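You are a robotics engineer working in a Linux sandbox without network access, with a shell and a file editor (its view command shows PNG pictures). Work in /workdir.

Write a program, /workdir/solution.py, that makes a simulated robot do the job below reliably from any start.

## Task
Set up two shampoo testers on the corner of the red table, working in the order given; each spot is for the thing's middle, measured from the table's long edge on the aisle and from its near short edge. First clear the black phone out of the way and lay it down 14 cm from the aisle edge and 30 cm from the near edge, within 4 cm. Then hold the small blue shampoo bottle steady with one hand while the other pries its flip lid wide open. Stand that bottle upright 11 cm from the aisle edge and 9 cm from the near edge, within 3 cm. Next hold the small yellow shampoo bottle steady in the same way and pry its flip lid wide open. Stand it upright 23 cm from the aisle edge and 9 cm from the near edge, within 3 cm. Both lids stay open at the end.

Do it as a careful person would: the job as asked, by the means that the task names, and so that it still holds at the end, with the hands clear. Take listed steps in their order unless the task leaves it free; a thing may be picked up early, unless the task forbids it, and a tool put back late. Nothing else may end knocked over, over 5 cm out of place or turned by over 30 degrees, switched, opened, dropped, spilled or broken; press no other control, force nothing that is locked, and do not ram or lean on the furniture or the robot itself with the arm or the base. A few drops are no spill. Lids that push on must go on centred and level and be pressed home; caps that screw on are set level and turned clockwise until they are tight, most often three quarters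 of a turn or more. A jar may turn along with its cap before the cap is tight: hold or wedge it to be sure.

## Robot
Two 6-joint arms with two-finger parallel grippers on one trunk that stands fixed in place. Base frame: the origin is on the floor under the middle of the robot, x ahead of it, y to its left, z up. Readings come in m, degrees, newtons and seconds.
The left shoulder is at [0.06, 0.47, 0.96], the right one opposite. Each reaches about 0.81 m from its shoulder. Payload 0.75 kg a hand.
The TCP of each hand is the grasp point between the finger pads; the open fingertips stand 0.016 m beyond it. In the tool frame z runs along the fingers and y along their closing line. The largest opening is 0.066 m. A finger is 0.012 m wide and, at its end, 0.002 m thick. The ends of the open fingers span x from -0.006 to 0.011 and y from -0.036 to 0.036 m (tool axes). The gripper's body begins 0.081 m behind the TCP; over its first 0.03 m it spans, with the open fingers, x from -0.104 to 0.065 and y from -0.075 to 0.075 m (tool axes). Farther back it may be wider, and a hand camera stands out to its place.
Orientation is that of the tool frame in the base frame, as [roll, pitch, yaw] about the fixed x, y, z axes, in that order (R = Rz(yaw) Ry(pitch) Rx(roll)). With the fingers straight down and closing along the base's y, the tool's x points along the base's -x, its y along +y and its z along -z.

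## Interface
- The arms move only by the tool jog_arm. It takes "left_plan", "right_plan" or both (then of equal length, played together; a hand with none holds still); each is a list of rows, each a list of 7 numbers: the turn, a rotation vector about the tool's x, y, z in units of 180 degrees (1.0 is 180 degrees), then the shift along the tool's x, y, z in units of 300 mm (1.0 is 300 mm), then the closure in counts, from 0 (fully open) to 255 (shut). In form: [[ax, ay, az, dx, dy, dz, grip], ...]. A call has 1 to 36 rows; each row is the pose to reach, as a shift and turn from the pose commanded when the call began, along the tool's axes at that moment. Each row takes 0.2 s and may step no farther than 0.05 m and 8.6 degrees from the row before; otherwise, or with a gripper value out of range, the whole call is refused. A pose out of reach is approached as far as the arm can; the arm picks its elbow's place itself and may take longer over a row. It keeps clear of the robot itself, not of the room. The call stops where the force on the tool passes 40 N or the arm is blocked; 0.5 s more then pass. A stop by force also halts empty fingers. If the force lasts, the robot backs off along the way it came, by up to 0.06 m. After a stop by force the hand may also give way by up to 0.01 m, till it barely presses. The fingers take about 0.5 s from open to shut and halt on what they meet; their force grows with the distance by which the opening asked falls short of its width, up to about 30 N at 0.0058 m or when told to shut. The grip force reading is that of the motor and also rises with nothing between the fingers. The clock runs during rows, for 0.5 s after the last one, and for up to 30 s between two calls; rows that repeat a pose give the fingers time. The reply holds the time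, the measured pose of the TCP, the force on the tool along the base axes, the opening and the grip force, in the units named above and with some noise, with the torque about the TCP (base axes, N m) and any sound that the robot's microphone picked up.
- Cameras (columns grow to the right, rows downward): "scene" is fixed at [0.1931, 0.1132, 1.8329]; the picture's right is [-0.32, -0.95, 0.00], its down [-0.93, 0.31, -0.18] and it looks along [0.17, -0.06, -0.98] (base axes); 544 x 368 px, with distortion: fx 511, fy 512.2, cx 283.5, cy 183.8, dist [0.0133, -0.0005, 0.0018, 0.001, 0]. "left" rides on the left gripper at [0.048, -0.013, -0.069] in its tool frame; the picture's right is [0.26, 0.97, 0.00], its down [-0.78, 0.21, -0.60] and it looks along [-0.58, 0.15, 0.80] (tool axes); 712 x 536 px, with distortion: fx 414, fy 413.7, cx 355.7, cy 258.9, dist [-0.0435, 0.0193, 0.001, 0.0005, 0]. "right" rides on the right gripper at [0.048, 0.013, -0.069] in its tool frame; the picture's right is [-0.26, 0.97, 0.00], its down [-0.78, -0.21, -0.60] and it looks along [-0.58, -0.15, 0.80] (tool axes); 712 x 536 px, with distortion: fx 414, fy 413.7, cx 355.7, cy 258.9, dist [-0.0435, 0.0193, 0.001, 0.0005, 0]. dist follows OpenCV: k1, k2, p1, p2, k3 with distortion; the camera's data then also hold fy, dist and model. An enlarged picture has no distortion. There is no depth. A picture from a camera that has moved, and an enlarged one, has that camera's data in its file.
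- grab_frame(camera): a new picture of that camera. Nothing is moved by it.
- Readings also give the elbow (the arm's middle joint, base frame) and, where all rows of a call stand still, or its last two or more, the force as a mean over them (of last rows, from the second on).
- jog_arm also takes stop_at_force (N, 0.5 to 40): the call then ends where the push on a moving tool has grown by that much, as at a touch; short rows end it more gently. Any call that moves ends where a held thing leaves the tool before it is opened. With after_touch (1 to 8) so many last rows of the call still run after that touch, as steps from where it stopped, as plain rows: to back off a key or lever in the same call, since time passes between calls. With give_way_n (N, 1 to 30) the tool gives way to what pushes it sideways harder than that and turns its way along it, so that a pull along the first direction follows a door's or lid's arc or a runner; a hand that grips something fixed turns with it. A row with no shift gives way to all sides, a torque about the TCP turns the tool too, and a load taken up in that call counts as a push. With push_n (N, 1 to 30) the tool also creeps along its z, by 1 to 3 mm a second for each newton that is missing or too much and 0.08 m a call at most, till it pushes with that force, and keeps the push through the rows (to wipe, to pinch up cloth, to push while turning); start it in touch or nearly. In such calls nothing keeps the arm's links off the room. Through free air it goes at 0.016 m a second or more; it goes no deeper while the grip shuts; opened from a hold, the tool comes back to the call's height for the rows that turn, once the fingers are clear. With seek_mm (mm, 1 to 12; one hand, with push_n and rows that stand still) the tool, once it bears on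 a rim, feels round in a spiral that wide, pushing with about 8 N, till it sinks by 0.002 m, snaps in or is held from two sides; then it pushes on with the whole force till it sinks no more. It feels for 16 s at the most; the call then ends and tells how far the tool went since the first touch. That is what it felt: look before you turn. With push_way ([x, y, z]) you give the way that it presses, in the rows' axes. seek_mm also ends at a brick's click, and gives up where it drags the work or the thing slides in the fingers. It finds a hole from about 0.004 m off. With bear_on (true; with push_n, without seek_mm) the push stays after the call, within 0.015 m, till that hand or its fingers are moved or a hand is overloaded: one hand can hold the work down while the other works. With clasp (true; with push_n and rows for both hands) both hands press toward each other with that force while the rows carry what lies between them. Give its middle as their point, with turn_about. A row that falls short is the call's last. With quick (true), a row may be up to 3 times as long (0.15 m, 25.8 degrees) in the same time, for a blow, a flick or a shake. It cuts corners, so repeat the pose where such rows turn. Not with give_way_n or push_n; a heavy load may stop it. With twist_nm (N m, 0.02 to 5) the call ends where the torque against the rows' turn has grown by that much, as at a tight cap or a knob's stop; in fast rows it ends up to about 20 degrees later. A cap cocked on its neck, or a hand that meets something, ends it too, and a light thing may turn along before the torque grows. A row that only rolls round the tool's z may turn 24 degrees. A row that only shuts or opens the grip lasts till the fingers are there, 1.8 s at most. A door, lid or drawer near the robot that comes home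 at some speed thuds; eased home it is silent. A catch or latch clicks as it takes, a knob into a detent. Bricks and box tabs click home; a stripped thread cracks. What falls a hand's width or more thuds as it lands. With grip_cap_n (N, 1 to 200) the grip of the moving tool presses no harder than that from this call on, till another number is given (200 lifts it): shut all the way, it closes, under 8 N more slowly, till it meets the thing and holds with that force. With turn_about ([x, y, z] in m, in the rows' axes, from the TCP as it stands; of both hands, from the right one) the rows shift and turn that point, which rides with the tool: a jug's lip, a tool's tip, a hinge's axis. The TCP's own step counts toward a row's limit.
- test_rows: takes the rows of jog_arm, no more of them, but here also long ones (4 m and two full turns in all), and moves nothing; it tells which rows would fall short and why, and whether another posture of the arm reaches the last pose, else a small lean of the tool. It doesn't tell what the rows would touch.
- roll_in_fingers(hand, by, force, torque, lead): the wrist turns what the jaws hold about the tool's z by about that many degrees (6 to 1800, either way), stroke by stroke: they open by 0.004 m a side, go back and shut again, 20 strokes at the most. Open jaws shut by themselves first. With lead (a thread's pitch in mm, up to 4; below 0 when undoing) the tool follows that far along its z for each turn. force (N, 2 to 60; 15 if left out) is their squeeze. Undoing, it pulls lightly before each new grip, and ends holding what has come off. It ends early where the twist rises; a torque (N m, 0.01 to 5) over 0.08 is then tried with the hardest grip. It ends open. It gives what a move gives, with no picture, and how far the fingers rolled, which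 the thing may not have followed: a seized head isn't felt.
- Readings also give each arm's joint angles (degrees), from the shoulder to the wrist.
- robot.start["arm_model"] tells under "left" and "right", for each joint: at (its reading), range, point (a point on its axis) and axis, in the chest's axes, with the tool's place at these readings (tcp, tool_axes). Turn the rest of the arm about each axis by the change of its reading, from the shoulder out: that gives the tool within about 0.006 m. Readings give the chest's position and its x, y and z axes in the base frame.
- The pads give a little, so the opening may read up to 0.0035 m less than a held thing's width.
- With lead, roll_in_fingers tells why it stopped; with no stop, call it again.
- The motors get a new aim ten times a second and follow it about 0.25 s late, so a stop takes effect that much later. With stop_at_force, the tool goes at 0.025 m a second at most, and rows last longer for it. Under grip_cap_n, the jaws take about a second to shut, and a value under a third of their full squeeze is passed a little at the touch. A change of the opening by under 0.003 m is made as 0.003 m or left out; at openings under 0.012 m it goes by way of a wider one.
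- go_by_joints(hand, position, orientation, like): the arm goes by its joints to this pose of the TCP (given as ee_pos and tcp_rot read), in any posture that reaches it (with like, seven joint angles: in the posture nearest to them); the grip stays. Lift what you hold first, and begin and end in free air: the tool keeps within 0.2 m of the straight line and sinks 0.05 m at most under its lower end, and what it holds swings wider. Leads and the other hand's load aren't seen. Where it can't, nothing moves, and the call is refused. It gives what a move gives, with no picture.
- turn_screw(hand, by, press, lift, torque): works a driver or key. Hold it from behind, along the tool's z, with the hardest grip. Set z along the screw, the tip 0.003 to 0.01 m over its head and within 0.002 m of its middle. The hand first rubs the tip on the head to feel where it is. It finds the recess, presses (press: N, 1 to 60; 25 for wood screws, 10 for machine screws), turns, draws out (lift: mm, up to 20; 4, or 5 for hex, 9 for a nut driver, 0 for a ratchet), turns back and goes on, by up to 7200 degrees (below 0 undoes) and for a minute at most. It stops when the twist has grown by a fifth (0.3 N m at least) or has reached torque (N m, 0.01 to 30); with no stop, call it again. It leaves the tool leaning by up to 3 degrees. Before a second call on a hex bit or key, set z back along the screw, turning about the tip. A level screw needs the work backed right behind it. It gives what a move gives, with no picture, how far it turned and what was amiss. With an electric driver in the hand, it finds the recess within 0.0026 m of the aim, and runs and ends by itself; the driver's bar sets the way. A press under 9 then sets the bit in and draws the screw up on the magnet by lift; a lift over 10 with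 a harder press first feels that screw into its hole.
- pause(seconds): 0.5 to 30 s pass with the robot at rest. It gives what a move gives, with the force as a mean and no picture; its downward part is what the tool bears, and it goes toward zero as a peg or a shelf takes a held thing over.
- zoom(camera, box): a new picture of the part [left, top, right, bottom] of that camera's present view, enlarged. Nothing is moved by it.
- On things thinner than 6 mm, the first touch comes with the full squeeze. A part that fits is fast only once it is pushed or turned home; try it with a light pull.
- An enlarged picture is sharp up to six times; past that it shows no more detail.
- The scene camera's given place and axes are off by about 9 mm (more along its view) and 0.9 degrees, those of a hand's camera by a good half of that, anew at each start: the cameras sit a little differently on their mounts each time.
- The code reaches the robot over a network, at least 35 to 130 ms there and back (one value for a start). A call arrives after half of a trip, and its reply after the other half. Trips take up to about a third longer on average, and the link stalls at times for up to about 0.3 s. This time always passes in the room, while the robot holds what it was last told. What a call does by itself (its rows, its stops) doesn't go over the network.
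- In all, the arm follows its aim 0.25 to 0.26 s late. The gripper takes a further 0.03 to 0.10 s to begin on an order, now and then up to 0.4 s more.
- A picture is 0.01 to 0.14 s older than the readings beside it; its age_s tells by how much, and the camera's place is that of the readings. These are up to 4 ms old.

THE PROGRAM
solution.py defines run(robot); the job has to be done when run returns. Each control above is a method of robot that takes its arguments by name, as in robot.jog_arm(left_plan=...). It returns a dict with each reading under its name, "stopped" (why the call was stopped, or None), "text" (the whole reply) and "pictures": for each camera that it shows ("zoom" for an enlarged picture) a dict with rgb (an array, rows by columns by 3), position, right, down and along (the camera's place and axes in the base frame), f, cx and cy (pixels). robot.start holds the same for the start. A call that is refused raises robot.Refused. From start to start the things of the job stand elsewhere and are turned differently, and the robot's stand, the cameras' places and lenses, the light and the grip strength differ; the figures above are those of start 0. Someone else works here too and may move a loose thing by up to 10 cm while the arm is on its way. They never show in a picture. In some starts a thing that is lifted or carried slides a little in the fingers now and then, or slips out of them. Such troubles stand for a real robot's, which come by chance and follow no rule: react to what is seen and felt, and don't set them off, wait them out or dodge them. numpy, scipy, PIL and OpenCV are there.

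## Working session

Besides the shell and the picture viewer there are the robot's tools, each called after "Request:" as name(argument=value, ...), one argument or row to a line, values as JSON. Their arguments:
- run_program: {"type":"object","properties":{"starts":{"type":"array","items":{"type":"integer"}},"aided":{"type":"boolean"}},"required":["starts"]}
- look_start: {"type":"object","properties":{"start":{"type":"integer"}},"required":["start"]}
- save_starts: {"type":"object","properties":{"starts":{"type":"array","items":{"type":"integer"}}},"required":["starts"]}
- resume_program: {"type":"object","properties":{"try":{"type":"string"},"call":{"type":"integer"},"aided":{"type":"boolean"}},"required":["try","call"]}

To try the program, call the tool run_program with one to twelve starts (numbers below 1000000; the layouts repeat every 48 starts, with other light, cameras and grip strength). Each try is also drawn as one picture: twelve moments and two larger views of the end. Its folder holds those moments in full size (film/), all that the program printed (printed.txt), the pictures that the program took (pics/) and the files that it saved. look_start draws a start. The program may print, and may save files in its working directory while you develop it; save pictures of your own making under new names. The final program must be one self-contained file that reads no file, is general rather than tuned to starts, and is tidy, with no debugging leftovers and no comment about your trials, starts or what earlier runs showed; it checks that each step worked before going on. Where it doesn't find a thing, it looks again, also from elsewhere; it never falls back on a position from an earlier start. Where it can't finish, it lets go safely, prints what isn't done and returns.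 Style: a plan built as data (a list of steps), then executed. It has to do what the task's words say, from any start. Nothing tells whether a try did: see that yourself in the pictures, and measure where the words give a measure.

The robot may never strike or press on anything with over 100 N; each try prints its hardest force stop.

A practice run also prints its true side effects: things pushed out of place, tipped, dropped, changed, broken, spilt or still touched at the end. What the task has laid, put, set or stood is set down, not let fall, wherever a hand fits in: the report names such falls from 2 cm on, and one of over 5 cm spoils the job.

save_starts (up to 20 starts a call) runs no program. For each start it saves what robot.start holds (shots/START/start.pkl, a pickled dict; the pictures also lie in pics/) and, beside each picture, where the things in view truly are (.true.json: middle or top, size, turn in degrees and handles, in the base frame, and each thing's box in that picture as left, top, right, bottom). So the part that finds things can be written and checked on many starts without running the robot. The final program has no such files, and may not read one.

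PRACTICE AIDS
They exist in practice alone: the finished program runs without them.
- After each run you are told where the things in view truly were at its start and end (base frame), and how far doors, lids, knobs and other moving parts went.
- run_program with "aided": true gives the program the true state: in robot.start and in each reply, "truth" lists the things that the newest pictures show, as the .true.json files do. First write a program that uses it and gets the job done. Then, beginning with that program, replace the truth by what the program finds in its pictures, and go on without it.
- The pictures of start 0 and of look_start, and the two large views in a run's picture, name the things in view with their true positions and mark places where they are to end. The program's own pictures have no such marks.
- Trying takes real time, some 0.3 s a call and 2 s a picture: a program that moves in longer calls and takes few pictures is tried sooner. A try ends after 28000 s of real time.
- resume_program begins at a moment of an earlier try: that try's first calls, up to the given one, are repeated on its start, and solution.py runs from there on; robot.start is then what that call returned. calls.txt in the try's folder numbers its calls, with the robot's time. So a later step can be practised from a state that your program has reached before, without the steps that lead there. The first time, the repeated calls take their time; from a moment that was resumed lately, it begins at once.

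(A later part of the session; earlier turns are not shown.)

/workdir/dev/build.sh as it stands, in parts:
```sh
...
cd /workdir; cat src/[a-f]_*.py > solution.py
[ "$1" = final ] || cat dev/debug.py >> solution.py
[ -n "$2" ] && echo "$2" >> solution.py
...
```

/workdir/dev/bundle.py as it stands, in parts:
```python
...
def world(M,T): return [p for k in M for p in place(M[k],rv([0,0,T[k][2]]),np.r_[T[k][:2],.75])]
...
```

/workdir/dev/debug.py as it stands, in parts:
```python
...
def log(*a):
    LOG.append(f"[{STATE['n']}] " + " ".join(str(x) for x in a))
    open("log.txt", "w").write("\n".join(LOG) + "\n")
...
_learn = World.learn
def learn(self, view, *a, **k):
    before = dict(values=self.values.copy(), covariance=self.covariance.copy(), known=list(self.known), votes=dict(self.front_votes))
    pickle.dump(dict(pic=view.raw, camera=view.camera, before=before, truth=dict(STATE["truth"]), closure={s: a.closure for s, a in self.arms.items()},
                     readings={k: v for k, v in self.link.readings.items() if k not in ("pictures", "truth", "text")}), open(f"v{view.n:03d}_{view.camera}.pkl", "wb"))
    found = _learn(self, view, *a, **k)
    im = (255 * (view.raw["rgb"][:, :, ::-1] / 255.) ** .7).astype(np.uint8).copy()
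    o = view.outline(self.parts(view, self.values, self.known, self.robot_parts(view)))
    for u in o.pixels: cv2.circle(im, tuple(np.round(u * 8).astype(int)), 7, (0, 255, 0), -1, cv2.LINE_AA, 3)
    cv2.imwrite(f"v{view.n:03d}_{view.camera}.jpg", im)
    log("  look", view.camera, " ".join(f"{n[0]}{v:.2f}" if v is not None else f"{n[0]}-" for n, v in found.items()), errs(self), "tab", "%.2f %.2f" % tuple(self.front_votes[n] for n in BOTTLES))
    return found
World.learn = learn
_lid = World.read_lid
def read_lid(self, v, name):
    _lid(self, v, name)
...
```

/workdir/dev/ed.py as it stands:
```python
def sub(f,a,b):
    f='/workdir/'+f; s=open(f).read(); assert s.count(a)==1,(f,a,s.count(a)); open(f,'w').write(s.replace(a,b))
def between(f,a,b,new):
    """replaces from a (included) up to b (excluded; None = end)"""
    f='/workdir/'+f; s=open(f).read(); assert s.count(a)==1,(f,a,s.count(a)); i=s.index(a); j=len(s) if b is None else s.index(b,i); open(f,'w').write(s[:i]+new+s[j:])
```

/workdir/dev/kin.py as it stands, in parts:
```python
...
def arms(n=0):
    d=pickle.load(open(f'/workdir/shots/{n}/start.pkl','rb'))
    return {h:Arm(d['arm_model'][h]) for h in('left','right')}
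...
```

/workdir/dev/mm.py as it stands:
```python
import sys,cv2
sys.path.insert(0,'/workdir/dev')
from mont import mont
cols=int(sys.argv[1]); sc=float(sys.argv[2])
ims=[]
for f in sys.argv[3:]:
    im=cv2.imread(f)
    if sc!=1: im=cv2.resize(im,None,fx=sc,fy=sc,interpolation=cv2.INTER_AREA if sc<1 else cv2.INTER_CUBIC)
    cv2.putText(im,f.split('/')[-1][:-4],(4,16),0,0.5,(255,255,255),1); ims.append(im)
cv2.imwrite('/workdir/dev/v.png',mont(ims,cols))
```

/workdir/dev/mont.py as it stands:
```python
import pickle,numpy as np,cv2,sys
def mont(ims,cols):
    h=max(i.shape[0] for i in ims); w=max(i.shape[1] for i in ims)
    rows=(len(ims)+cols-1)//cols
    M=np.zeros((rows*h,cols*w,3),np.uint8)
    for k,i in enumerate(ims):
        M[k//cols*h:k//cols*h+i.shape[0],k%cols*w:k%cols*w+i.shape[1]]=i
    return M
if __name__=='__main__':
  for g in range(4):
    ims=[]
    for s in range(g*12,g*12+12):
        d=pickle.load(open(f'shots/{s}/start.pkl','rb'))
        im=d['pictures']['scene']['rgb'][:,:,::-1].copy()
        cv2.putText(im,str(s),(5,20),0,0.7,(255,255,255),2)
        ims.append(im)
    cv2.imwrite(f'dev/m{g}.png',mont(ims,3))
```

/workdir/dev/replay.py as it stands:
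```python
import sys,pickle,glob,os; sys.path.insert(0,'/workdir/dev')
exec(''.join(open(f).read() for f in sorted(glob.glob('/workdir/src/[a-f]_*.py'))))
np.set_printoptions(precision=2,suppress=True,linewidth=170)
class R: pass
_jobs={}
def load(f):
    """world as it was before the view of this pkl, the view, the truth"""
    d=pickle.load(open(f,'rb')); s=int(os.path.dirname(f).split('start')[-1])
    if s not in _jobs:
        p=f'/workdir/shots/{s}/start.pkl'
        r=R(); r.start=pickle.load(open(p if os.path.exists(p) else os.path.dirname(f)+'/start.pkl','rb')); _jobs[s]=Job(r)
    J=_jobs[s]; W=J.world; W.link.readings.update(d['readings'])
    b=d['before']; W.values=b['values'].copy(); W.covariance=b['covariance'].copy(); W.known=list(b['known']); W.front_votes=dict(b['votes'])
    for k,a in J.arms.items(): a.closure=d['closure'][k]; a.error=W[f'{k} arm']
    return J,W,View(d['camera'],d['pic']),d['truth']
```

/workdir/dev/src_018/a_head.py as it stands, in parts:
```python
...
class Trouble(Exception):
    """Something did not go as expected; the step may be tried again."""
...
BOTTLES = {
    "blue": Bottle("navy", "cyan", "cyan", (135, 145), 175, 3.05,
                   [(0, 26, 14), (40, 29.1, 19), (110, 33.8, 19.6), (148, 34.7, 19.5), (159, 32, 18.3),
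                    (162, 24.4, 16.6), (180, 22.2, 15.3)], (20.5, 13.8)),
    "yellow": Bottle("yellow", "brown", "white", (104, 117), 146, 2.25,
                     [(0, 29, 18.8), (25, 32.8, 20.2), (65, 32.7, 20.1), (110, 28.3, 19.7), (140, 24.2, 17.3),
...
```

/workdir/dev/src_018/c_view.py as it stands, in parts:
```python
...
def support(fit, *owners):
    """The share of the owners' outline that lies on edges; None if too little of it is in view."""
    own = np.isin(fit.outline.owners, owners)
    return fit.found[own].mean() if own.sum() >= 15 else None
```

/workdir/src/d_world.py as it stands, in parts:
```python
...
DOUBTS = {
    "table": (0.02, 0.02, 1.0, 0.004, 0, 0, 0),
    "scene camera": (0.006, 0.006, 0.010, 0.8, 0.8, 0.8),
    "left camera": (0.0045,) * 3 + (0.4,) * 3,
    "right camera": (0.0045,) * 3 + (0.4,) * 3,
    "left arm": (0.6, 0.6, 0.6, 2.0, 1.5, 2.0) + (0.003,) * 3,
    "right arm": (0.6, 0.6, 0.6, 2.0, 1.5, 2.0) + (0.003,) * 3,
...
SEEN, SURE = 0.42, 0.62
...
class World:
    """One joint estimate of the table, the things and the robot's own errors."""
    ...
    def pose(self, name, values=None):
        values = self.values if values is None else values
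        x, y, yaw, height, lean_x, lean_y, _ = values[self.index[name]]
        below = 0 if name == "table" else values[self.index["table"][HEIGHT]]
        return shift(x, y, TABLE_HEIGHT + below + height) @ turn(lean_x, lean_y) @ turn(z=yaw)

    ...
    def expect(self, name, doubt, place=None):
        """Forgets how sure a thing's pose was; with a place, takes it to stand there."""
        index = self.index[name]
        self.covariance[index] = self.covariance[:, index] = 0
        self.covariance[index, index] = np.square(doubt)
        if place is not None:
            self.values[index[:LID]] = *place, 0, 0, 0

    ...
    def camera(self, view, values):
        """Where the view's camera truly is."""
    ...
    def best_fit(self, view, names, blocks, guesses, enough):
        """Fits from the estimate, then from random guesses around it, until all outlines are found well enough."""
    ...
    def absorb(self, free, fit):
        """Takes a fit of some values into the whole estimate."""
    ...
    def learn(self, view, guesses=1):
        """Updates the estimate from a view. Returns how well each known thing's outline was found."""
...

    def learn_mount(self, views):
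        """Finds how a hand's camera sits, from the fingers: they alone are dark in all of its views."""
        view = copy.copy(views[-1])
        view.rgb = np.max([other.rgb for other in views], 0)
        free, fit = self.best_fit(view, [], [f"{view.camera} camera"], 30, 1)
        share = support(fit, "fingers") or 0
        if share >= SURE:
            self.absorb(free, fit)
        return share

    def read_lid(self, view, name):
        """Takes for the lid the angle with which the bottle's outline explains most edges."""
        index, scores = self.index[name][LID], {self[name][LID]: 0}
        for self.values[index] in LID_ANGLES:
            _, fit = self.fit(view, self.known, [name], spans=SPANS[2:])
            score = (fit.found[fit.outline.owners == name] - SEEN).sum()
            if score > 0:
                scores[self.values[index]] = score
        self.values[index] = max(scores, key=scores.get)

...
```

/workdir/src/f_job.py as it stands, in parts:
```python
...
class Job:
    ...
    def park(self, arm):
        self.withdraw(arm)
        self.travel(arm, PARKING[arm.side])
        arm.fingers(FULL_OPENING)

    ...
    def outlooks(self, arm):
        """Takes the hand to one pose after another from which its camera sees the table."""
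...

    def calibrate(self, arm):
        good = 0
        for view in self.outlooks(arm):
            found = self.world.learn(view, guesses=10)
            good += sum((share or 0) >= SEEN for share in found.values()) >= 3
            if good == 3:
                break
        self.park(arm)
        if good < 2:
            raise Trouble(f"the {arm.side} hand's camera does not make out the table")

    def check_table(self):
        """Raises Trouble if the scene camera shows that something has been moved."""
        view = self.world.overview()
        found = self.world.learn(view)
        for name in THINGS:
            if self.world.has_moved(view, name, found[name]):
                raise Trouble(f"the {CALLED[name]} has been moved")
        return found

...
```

```bash
cd /workdir/dev; time (OMP_NUM_THREADS=1 python3 t_fing2.py 0 '01[568]' & OMP_NUM_THREADS=1 python3 t_fing2.py 1 '01[568]'; wait) 2>&1 | sort | sed 's/z\[[^]]*\]//g; s/first1 next 0.00//g'; cd ..; python3 dev/mm.py 4 0.5 dev/fing/019_start45_left.jpg dev/fing/019_start44_left.jpg dev/fing/019_start47_right.jpg dev/fing/016_start8_left.jpg dev/fing/018_start21_right.jpg dev/fing/018_start21_left.jpg dev/fing/015_start1_left.jpg dev/fing/018_start27_left.jpg
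```

```text
015_start1 | l 0.81 hit16   vs old [-0.  -0.2  0.5] | r 0.87 hit16   vs old [-0.3  0.1  0. ]
015_start14 | l 0.85 hit16   vs old [ 0.3  0.2 -0.1] | r 0.87 hit16   vs old [-0.3  0.   0. ]
015_start2 | l 0.86 hit16   vs old [ 0.2 -0.4  0.1] | r 0.87 hit16   vs old [-0.4 -0.1  0.1]
015_start23 | l 0.87 hit16   vs old [-0.7  0.1 -0.2] | r 0.86 hit16   vs old [-0.4 -0.  -0. ]
015_start32 | l 0.85 hit16   vs old [-0.4 -0.2  0.2] | r 0.86 hit16   vs old [-0.3 -0.1 -0. ]
015_start41 | l 0.87 hit16   vs old [-0.3 -0.5  0.3] | r 0.85 hit16   vs old [ 0.  -0.3  0.3]
015_start46 | l 0.85 hit16   vs old [ 0.1 -0.5  0.4] | r 0.87 hit16   vs old [-0.3  0.1 -0.1]
015_start5 | l 0.85 hit16   vs old [-0.2 -0.1  0. ] | r 0.87 hit16   vs old [-0.7  0.1 -0.2]
016_start10 | l 0.85 hit16   vs old [-0.4  0.   0.1] | r 0.87 hit16   vs old [-0.4  0.1 -0.1]
016_start11 | l 0.86 hit16   vs old [-0.5  0.1 -0.1] | r 0.87 hit16   vs old [ 0.2 -0.2  0.1]
016_start12 | l 0.86 hit16   vs old [-0.3 -0.1  0.3] | r 0.87 hit16   vs old [ 0.4 -0.1  0.1]
016_start13 | l 0.87 hit16   vs old [-0.2 -0.3  0.2] | r 0.87 hit16   vs old [ 0.1 -0.1 -0.1]
016_start14 | l 0.86 hit16   vs old [ 0.  -0.1  0. ] | r 0.87 hit16   vs old [-0.5 -0.1  0.1]
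016_start16 | l 0.86 hit16   vs old [ 0.3  0.  -0. ] | r 0.87 hit16   vs old [-0.4  0.1 -0.2]
016_start17 | l 0.87 hit16   vs old [ 0.2  0.1 -0. ] | r 0.87 hit16   vs old [ 0.1 -0.1  0. ]
016_start19 | l 0.87 hit16   vs old [-0.3  0.   0. ] | r 0.87 hit16   vs old [-0.1 -0.1  0.1]
016_start4 | l 0.86 hit16   vs old [-0.1 -0.1  0. ] | r 0.87 hit16   vs old [ 0.1 -0.2  0.1]
016_start6 | l 0.86 hit16   vs old [ 0.1 -0.3  0. ] | r 0.87 hit16   vs old [ 0.  -0.1  0.1]
016_start7 | l 0.87 hit16   vs old [-0.4 -0.5  0.3] | r 0.87 hit16   vs old [-0.2  0.  -0.1]
016_start8 | l 0.85 hit16   vs old [-2.5 -0.4 -6.5] | r 0.87 hit16   vs old [-0.2 -0.   0.1]
018_start14 | l 0.86 hit16   vs old [ 0.   0.1 -0. ] | r 0.87 hit16   vs old [-0.4 -0.1  0.1]
018_start20 | l 0.87 hit16   vs old [-0.7 -0.2  0.2] | r 0.87 hit16   vs old [-0.1  0.1 -0.1]
018_start21 | l 0.86 hit16   vs old [-0.1 -0.2  0.1] | r 0.87 hit16   vs old [-2.2  1.3 -4.1]
018_start22 | l 0.86 hit16   vs old [0.3 0.1 0. ] | r 0.87 hit16   vs old [-0.6 -0.1 -0. ]
018_start27 | l 0.84 hit16   vs old [ 0.2 -0.4  0.3] | r 0.86 hit16   vs old [-0.1 -0.1 -0. ]
018_start28 | l 0.87 hit16   vs old [ 0.1 -0.5  0.3] | r 0.87 hit16   vs old [-0.1  0.   0.2]
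018_start29 | l 0.87 hit16   vs old [ 0.3 -0.   0.1] | r 0.85 hit16   vs old [-0.3 -0.1  0.1]
018_start30 | l 0.87 hit16   vs old [-0.  -0.1  0. ] | r 0.87 hit16   vs old [ 0.1 -0.2  0.2]
018_start31 | l 0.86 hit16   vs old [-0.4 -0.4  0.5] | r 0.86 hit16   vs old [-0.6 -0.1 -0.1]
018_start33 | l 0.86 hit16   vs old [-0.5 -0.   0.2] | r 0.87 hit16   vs old [ 0.1 -0.2  0.2]
018_start34 | l 0.87 hit16   vs old [-0.2 -0.5  0.3] | r 0.87 hit16   vs old [-0.2 -0.2  0.1]
018_start6 | l 0.86 hit16   vs old [-0.  -0.5  0.3] | r 0.87 hit16   vs old [-0.1 -0.2  0.2]
real	2m19.749s
user	4m9.863s
sys	0m2.343s
```

View /workdir/dev/v.png

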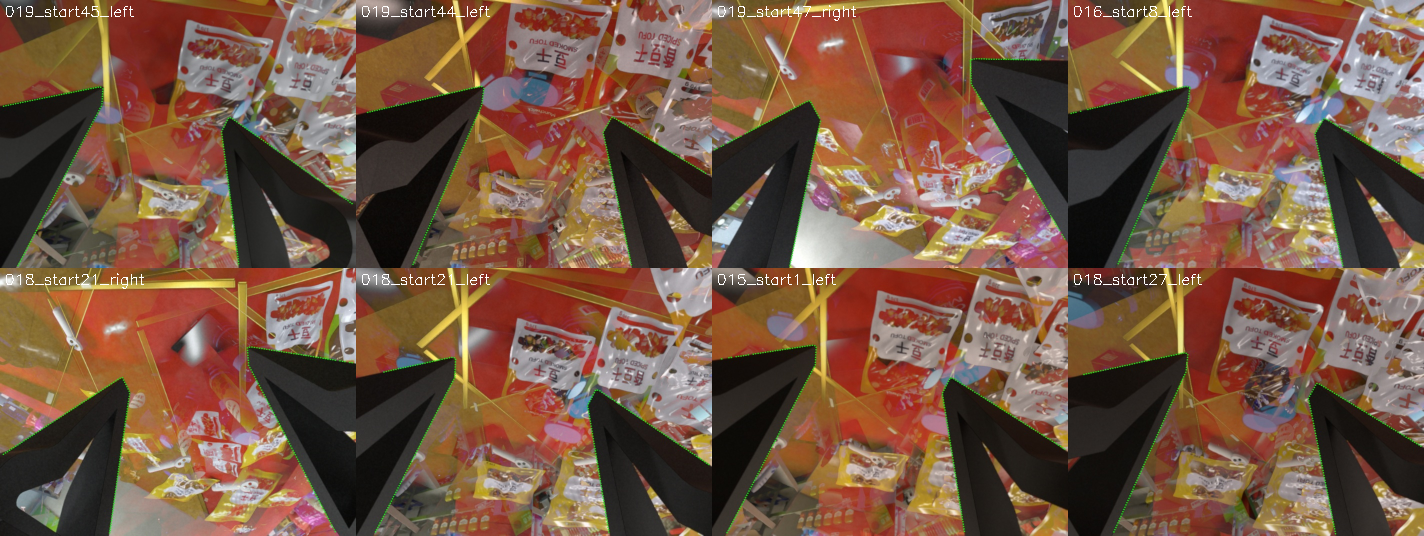

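```bash
cd /workdir; python3 - <<'EOF'
import sys; sys.path.insert(0,'dev')
from ed import *
between('src/d_world.py','    def learn_mount(','    def read_lid(','''    def learn_mount(self, views):
        """Finds how a hand's camera sits from the fingers, which alone are dark in all of its views."""
        view = copy.copy(views[-1])
        view.rgb = np.max([other.rgb for other in views], 0)
        free, fit = self.best_fit(view, [], [f"{view.camera} camera"], 10, 0.8)
        if (support(fit, "fingers") or 0) < SURE:
            raise Trouble(f"the {view.camera} hand's camera does not make out the fingers")
        self.absorb(free, fit)

''')
sub('src/d_world.py','''    "left camera": (0.0045,) * 3 + (0.4,) * 3,
    "right camera": (0.0045,) * 3 + (0.4,) * 3,
''','''    "left camera": (0.004, 0.004, 0.007, 0.4, 0.4, 0.4),
    "right camera": (0.004, 0.004, 0.007, 0.4, 0.4, 0.4),
''')
between('src/f_job.py','    def calibrate(','    def check_table(','''    def calibrate(self, arm):
        """Looks at the table from several sides, which shows the errors of the arm and of its camera."""
        views, good = [], 0
        for view in self.outlooks(arm):
            views.append(view)
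            found = self.world.learn(view, guesses=10)
            good += sum((share or 0) >= SEEN for share in found.values()) >= 3
            if good == 3:
                break
        self.park(arm)
        if good < 2:
            raise Trouble(f"the {arm.side} hand's camera does not make out the table")
        self.world.learn_mount(views)

''')
EOF
cat > dev/t_fing3.py <<'EOF'
from replay import *
def carry_on(f,state):
    J,W,v,T=load(f)
    if state: W.values,W.covariance=state[0].copy(),state[1].copy()
    else:
        for s in('left','right'): W.expect(s+' camera',DOUBTS[s+' camera'])
    for k,a in J.arms.items(): a.error=W[f'{k} arm']
    return J,W,v
for d in sorted(glob.glob('/workdir/runs/'+sys.argv[2]+'_start*'))[int(sys.argv[1])::2]:
    out=os.path.basename(d); state=None
    for side in('left','right'):
        fs=sorted(glob.glob(d+f'/v*_{side}.pkl')); views=[]; low=1
        for f in fs[:3]:
            J,W,v=carry_on(f,state); found=W.learn(v,guesses=10); state=W.values,W.covariance; views.append(v); low=min(low,np.median([x for x in found.values() if x is not None]))
        view=copy.copy(views[-1]); view.rgb=np.max([o.rgb for o in views],0)
        S=np.array([support(W.fit(view,[],[side+' camera'],W.random.multivariate_normal(W.values,W.covariance) if g else None)[1],'fingers') for g in range(10)])
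        W.learn_mount(views); state=W.values,W.covariance; new=W[side+' camera'][:3]
        J,W2,v,T=load(fs[-1])
        out+=f" | {side[0]} things {low:.2f} fingers {S.max():.2f} {S.min():.2f} d{np.linalg.norm(new-W2[side+' camera'][:3])*1000:.1f}"
    print(out,flush=True)
EOF
cd dev; (OMP_NUM_THREADS=1 python3 t_fing3.py 0 '01[5689]' & OMP_NUM_THREADS=1 python3 t_fing3.py 1 '01[5689]'; wait) 2>&1 | sort
```

```text
015_start1 | l things 0.71 fingers 0.80 0.80 d0.4 | r things 0.71 fingers 0.86 0.86 d0.4
015_start14 | l things 0.66 fingers 0.85 0.85 d0.4 | r things 0.73 fingers 0.86 0.86 d0.2
015_start2 | l things 0.67 fingers 0.86 0.86 d0.5 | r things 0.71 fingers 0.87 0.86 d0.4
015_start23 | l things 0.71 fingers 0.87 0.86 d0.7 | r things 0.70 fingers 0.86 0.86 d0.4
015_start32 | l things 0.74 fingers 0.84 0.84 d0.5 | r things 0.69 fingers 0.86 0.86 d0.3
015_start41 | l things 0.71 fingers 0.87 0.87 d0.7 | r things 0.74 fingers 0.84 0.84 d0.3
015_start46 | l things 0.78 fingers 0.83 0.83 d0.4 | r things 0.71 fingers 0.86 0.86 d0.3
015_start5 | l things 0.72 fingers 0.82 0.81 d0.3 | r things 0.66 fingers 0.85 0.85 d0.8
016_start10 | l things 0.71 fingers 0.83 0.82 d0.5 | r things 0.76 fingers 0.87 0.87 d0.5
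016_start11 | l things 0.73 fingers 0.86 0.86 d0.6 | r things 0.69 fingers 0.86 0.86 d0.4
016_start12 | l things 0.75 fingers 0.84 0.84 d0.4 | r things 0.73 fingers 0.87 0.87 d0.5
016_start13 | l things 0.74 fingers 0.86 0.86 d0.4 | r things 0.74 fingers 0.86 0.85 d0.3
016_start14 | l things 0.75 fingers 0.86 0.86 d0.1 | r things 0.72 fingers 0.86 0.86 d0.4
016_start16 | l things 0.66 fingers 0.85 0.85 d0.3 | r things 0.71 fingers 0.87 0.87 d0.4
016_start17 | l things 0.78 fingers 0.85 0.85 d0.2 | r things 0.73 fingers 0.86 0.86 d0.2
016_start19 | l things 0.73 fingers 0.86 0.86 d0.4 | r things 0.71 fingers 0.87 0.87 d0.2
016_start4 | l things 0.74 fingers 0.86 0.86 d0.2 | r things 0.70 fingers 0.87 0.87 d0.2
016_start6 | l things 0.74 fingers 0.86 0.86 d0.4 | r things 0.62 fingers 0.87 0.87 d0.2
016_start7 | l things 0.73 fingers 0.85 0.85 d0.6 | r things 0.70 fingers 0.87 0.87 d0.2
016_start8 | l things 0.72 fingers 0.80 0.79 d7.2 | r things 0.72 fingers 0.86 0.86 d0.2
018_start14 | l things 0.75 fingers 0.86 0.86 d0.1 | r things 0.72 fingers 0.86 0.86 d0.4
018_start20 | l things 0.63 fingers 0.87 0.87 d0.9 | r things 0.73 fingers 0.87 0.86 d0.1
018_start21 | l things 0.74 fingers 0.85 0.85 d0.2 | r things 0.71 fingers 0.87 0.87 d5.0
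018_start22 | l things 0.64 fingers 0.85 0.85 d0.3 | r things 0.75 fingers 0.87 0.87 d0.5
018_start27 | l things 0.71 fingers 0.78 0.78 d0.4 | r things 0.73 fingers 0.86 0.86 d0.2
018_start28 | l things 0.71 fingers 0.85 0.85 d0.5 | r things 0.72 fingers 0.85 0.85 d0.2
018_start29 | l things 0.67 fingers 0.86 0.86 d0.3 | r things 0.73 fingers 0.85 0.84 d0.3
018_start30 | l things 0.75 fingers 0.86 0.86 d0.1 | r things 0.66 fingers 0.86 0.86 d0.3
018_start31 | l things 0.72 fingers 0.83 0.83 d0.7 | r things 0.72 fingers 0.86 0.86 d0.6
018_start33 | l things 0.72 fingers 0.86 0.86 d0.5 | r things 0.73 fingers 0.87 0.87 d0.3
018_start34 | l things 0.76 fingers 0.86 0.86 d0.6 | r things 0.69 fingers 0.85 0.85 d0.3
018_start6 | l things 0.76 fingers 0.86 0.86 d0.7 | r things 0.64 fingers 0.87 0.87 d0.2
019_start15 | l things 0.71 fingers 0.82 0.82 d1.0 | r things 0.73 fingers 0.86 0.86 d0.1
019_start23 | l things 0.71 fingers 0.87 0.86 d0.6 | r things 0.70 fingers 0.86 0.85 d0.3
019_start35 | l things 0.74 fingers 0.85 0.85 d0.4 | r things 0.74 fingers 0.87 0.86 d0.2
019_start36 | l things 0.73 fingers 0.84 0.84 d0.4 | r things 0.74 fingers 0.87 0.87 d0.1
019_start38 | l things 0.73 fingers 0.86 0.86 d0.6 | r things 0.70 fingers 0.86 0.86 d0.2
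019_start39 | l things 0.73 fingers 0.84 0.84 d0.3 | r things 0.68 fingers 0.86 0.86 d0.4
019_start40 | l things 0.75 fingers 0.86 0.85 d0.4 | r things 0.71 fingers 0.87 0.87 d0.1
019_start42 | l things 0.74 fingers 0.86 0.86 d0.1 | r things 0.72 fingers 0.87 0.86 d0.3
019_start43 | l things 0.75 fingers 0.86 0.85 d0.4 | r things 0.64 fingers 0.83 0.82 d0.3
019_start44 | l things 0.72 fingers 0.75 0.73 d8.3 | r things 0.63 fingers 0.85 0.84 d0.2
019_start45 | l things 0.74 fingers 0.81 0.81 d14.2 | r things 0.74 fingers 0.87 0.86 d0.2
019_start47 | l things 0.71 fingers 0.86 0.86 d0.6 | r things 0.72 fingers 0.87 0.87 d6.6
```

```bash
cd /workdir; python3 - <<'EOF'
import sys; sys.path.insert(0,'dev')
from ed import *
between('src/d_world.py','    def learn_mount(','    def read_lid(','''    def learn_mount(self, views):
        """Finds how a hand's camera sits from the fingers, which alone are dark in all of its views.

        Returns whether they were made out beyond doubt.
        """
        view = copy.copy(views[-1])
        view.rgb = np.max([other.rgb for other in views], 0)
        free, fit = self.best_fit(view, [], [f"{view.camera} camera"], 10, 0.8)
        sure = (support(fit, "fingers") or 0) >= SURE
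        if sure:
            self.absorb(free, fit)
        return sure

''')
between('src/f_job.py','    def calibrate(','    def check_table(','''    def calibrate(self, arm):
        """Looks at the table from several sides, which shows the errors of the arm and of its camera."""
        views, good = [], 0
        for view in self.outlooks(arm):
            views.append(view)
            found = self.world.learn(view, guesses=10)
            good += sum((share or 0) >= SEEN for share in found.values()) >= 3
            if len(views) >= 3 and good >= 2 and self.world.learn_mount(views):
                return self.park(arm)
        raise Trouble(f"the {arm.side} hand's camera does not make out the table and the fingers")

''')
sub('dev/debug.py','''    found = _learn(self, view, *a, **k)
''','''    was = self.arms[view.camera].pose() if view.camera in self.arms else None
    found = _learn(self, view, *a, **k)
    corr = "" if was is None else "corr %s" % ((self.arms[view.camera].pose() - was)[:3, 3] * 1000)
''')
sub('dev/debug.py','''tuple(self.front_votes[n] for n in BOTTLES))
''','''tuple(self.front_votes[n] for n in BOTTLES), corr)
''')
sub('dev/debug.py','''_lid = World.read_lid
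''','''_mount = World.learn_mount
def learn_mount(self, views):
    ok = _mount(self, views); log("  mount", views[0].camera, ok, self[views[0].camera + " camera"][:3] * 1000); return ok
World.learn_mount = learn_mount
_lid = World.read_lid
''')
EOF
dev/build.sh dev "VERBOSE=True; MOST_TRIES=8"; grep -n "fingers\"" src/*.py
```

```text
src/c_view.py:93:        keep &= (owners[layers] == "fingers") | (self.pick(robot, pixels) == 0)
src/d_world.py:156:            parts += [Part(None if names else "fingers", "grey", apply(to_lens, corners))
src/d_world.py:177:        owners, fits = names or ["fingers"], []
src/d_world.py:225:        sure = (support(fit, "fingers") or 0) >= SURE
src/f_job.py:141:        raise Trouble(f"the {arm.side} hand's camera does not make out the table and the fingers")
src/f_job.py:194:            raise Trouble(f"the {CALLED[self.held[0]]} is not between the fingers")
src/f_job.py:277:                raise Trouble(f"the {CALLED[name]} has shifted in the fingers")
```

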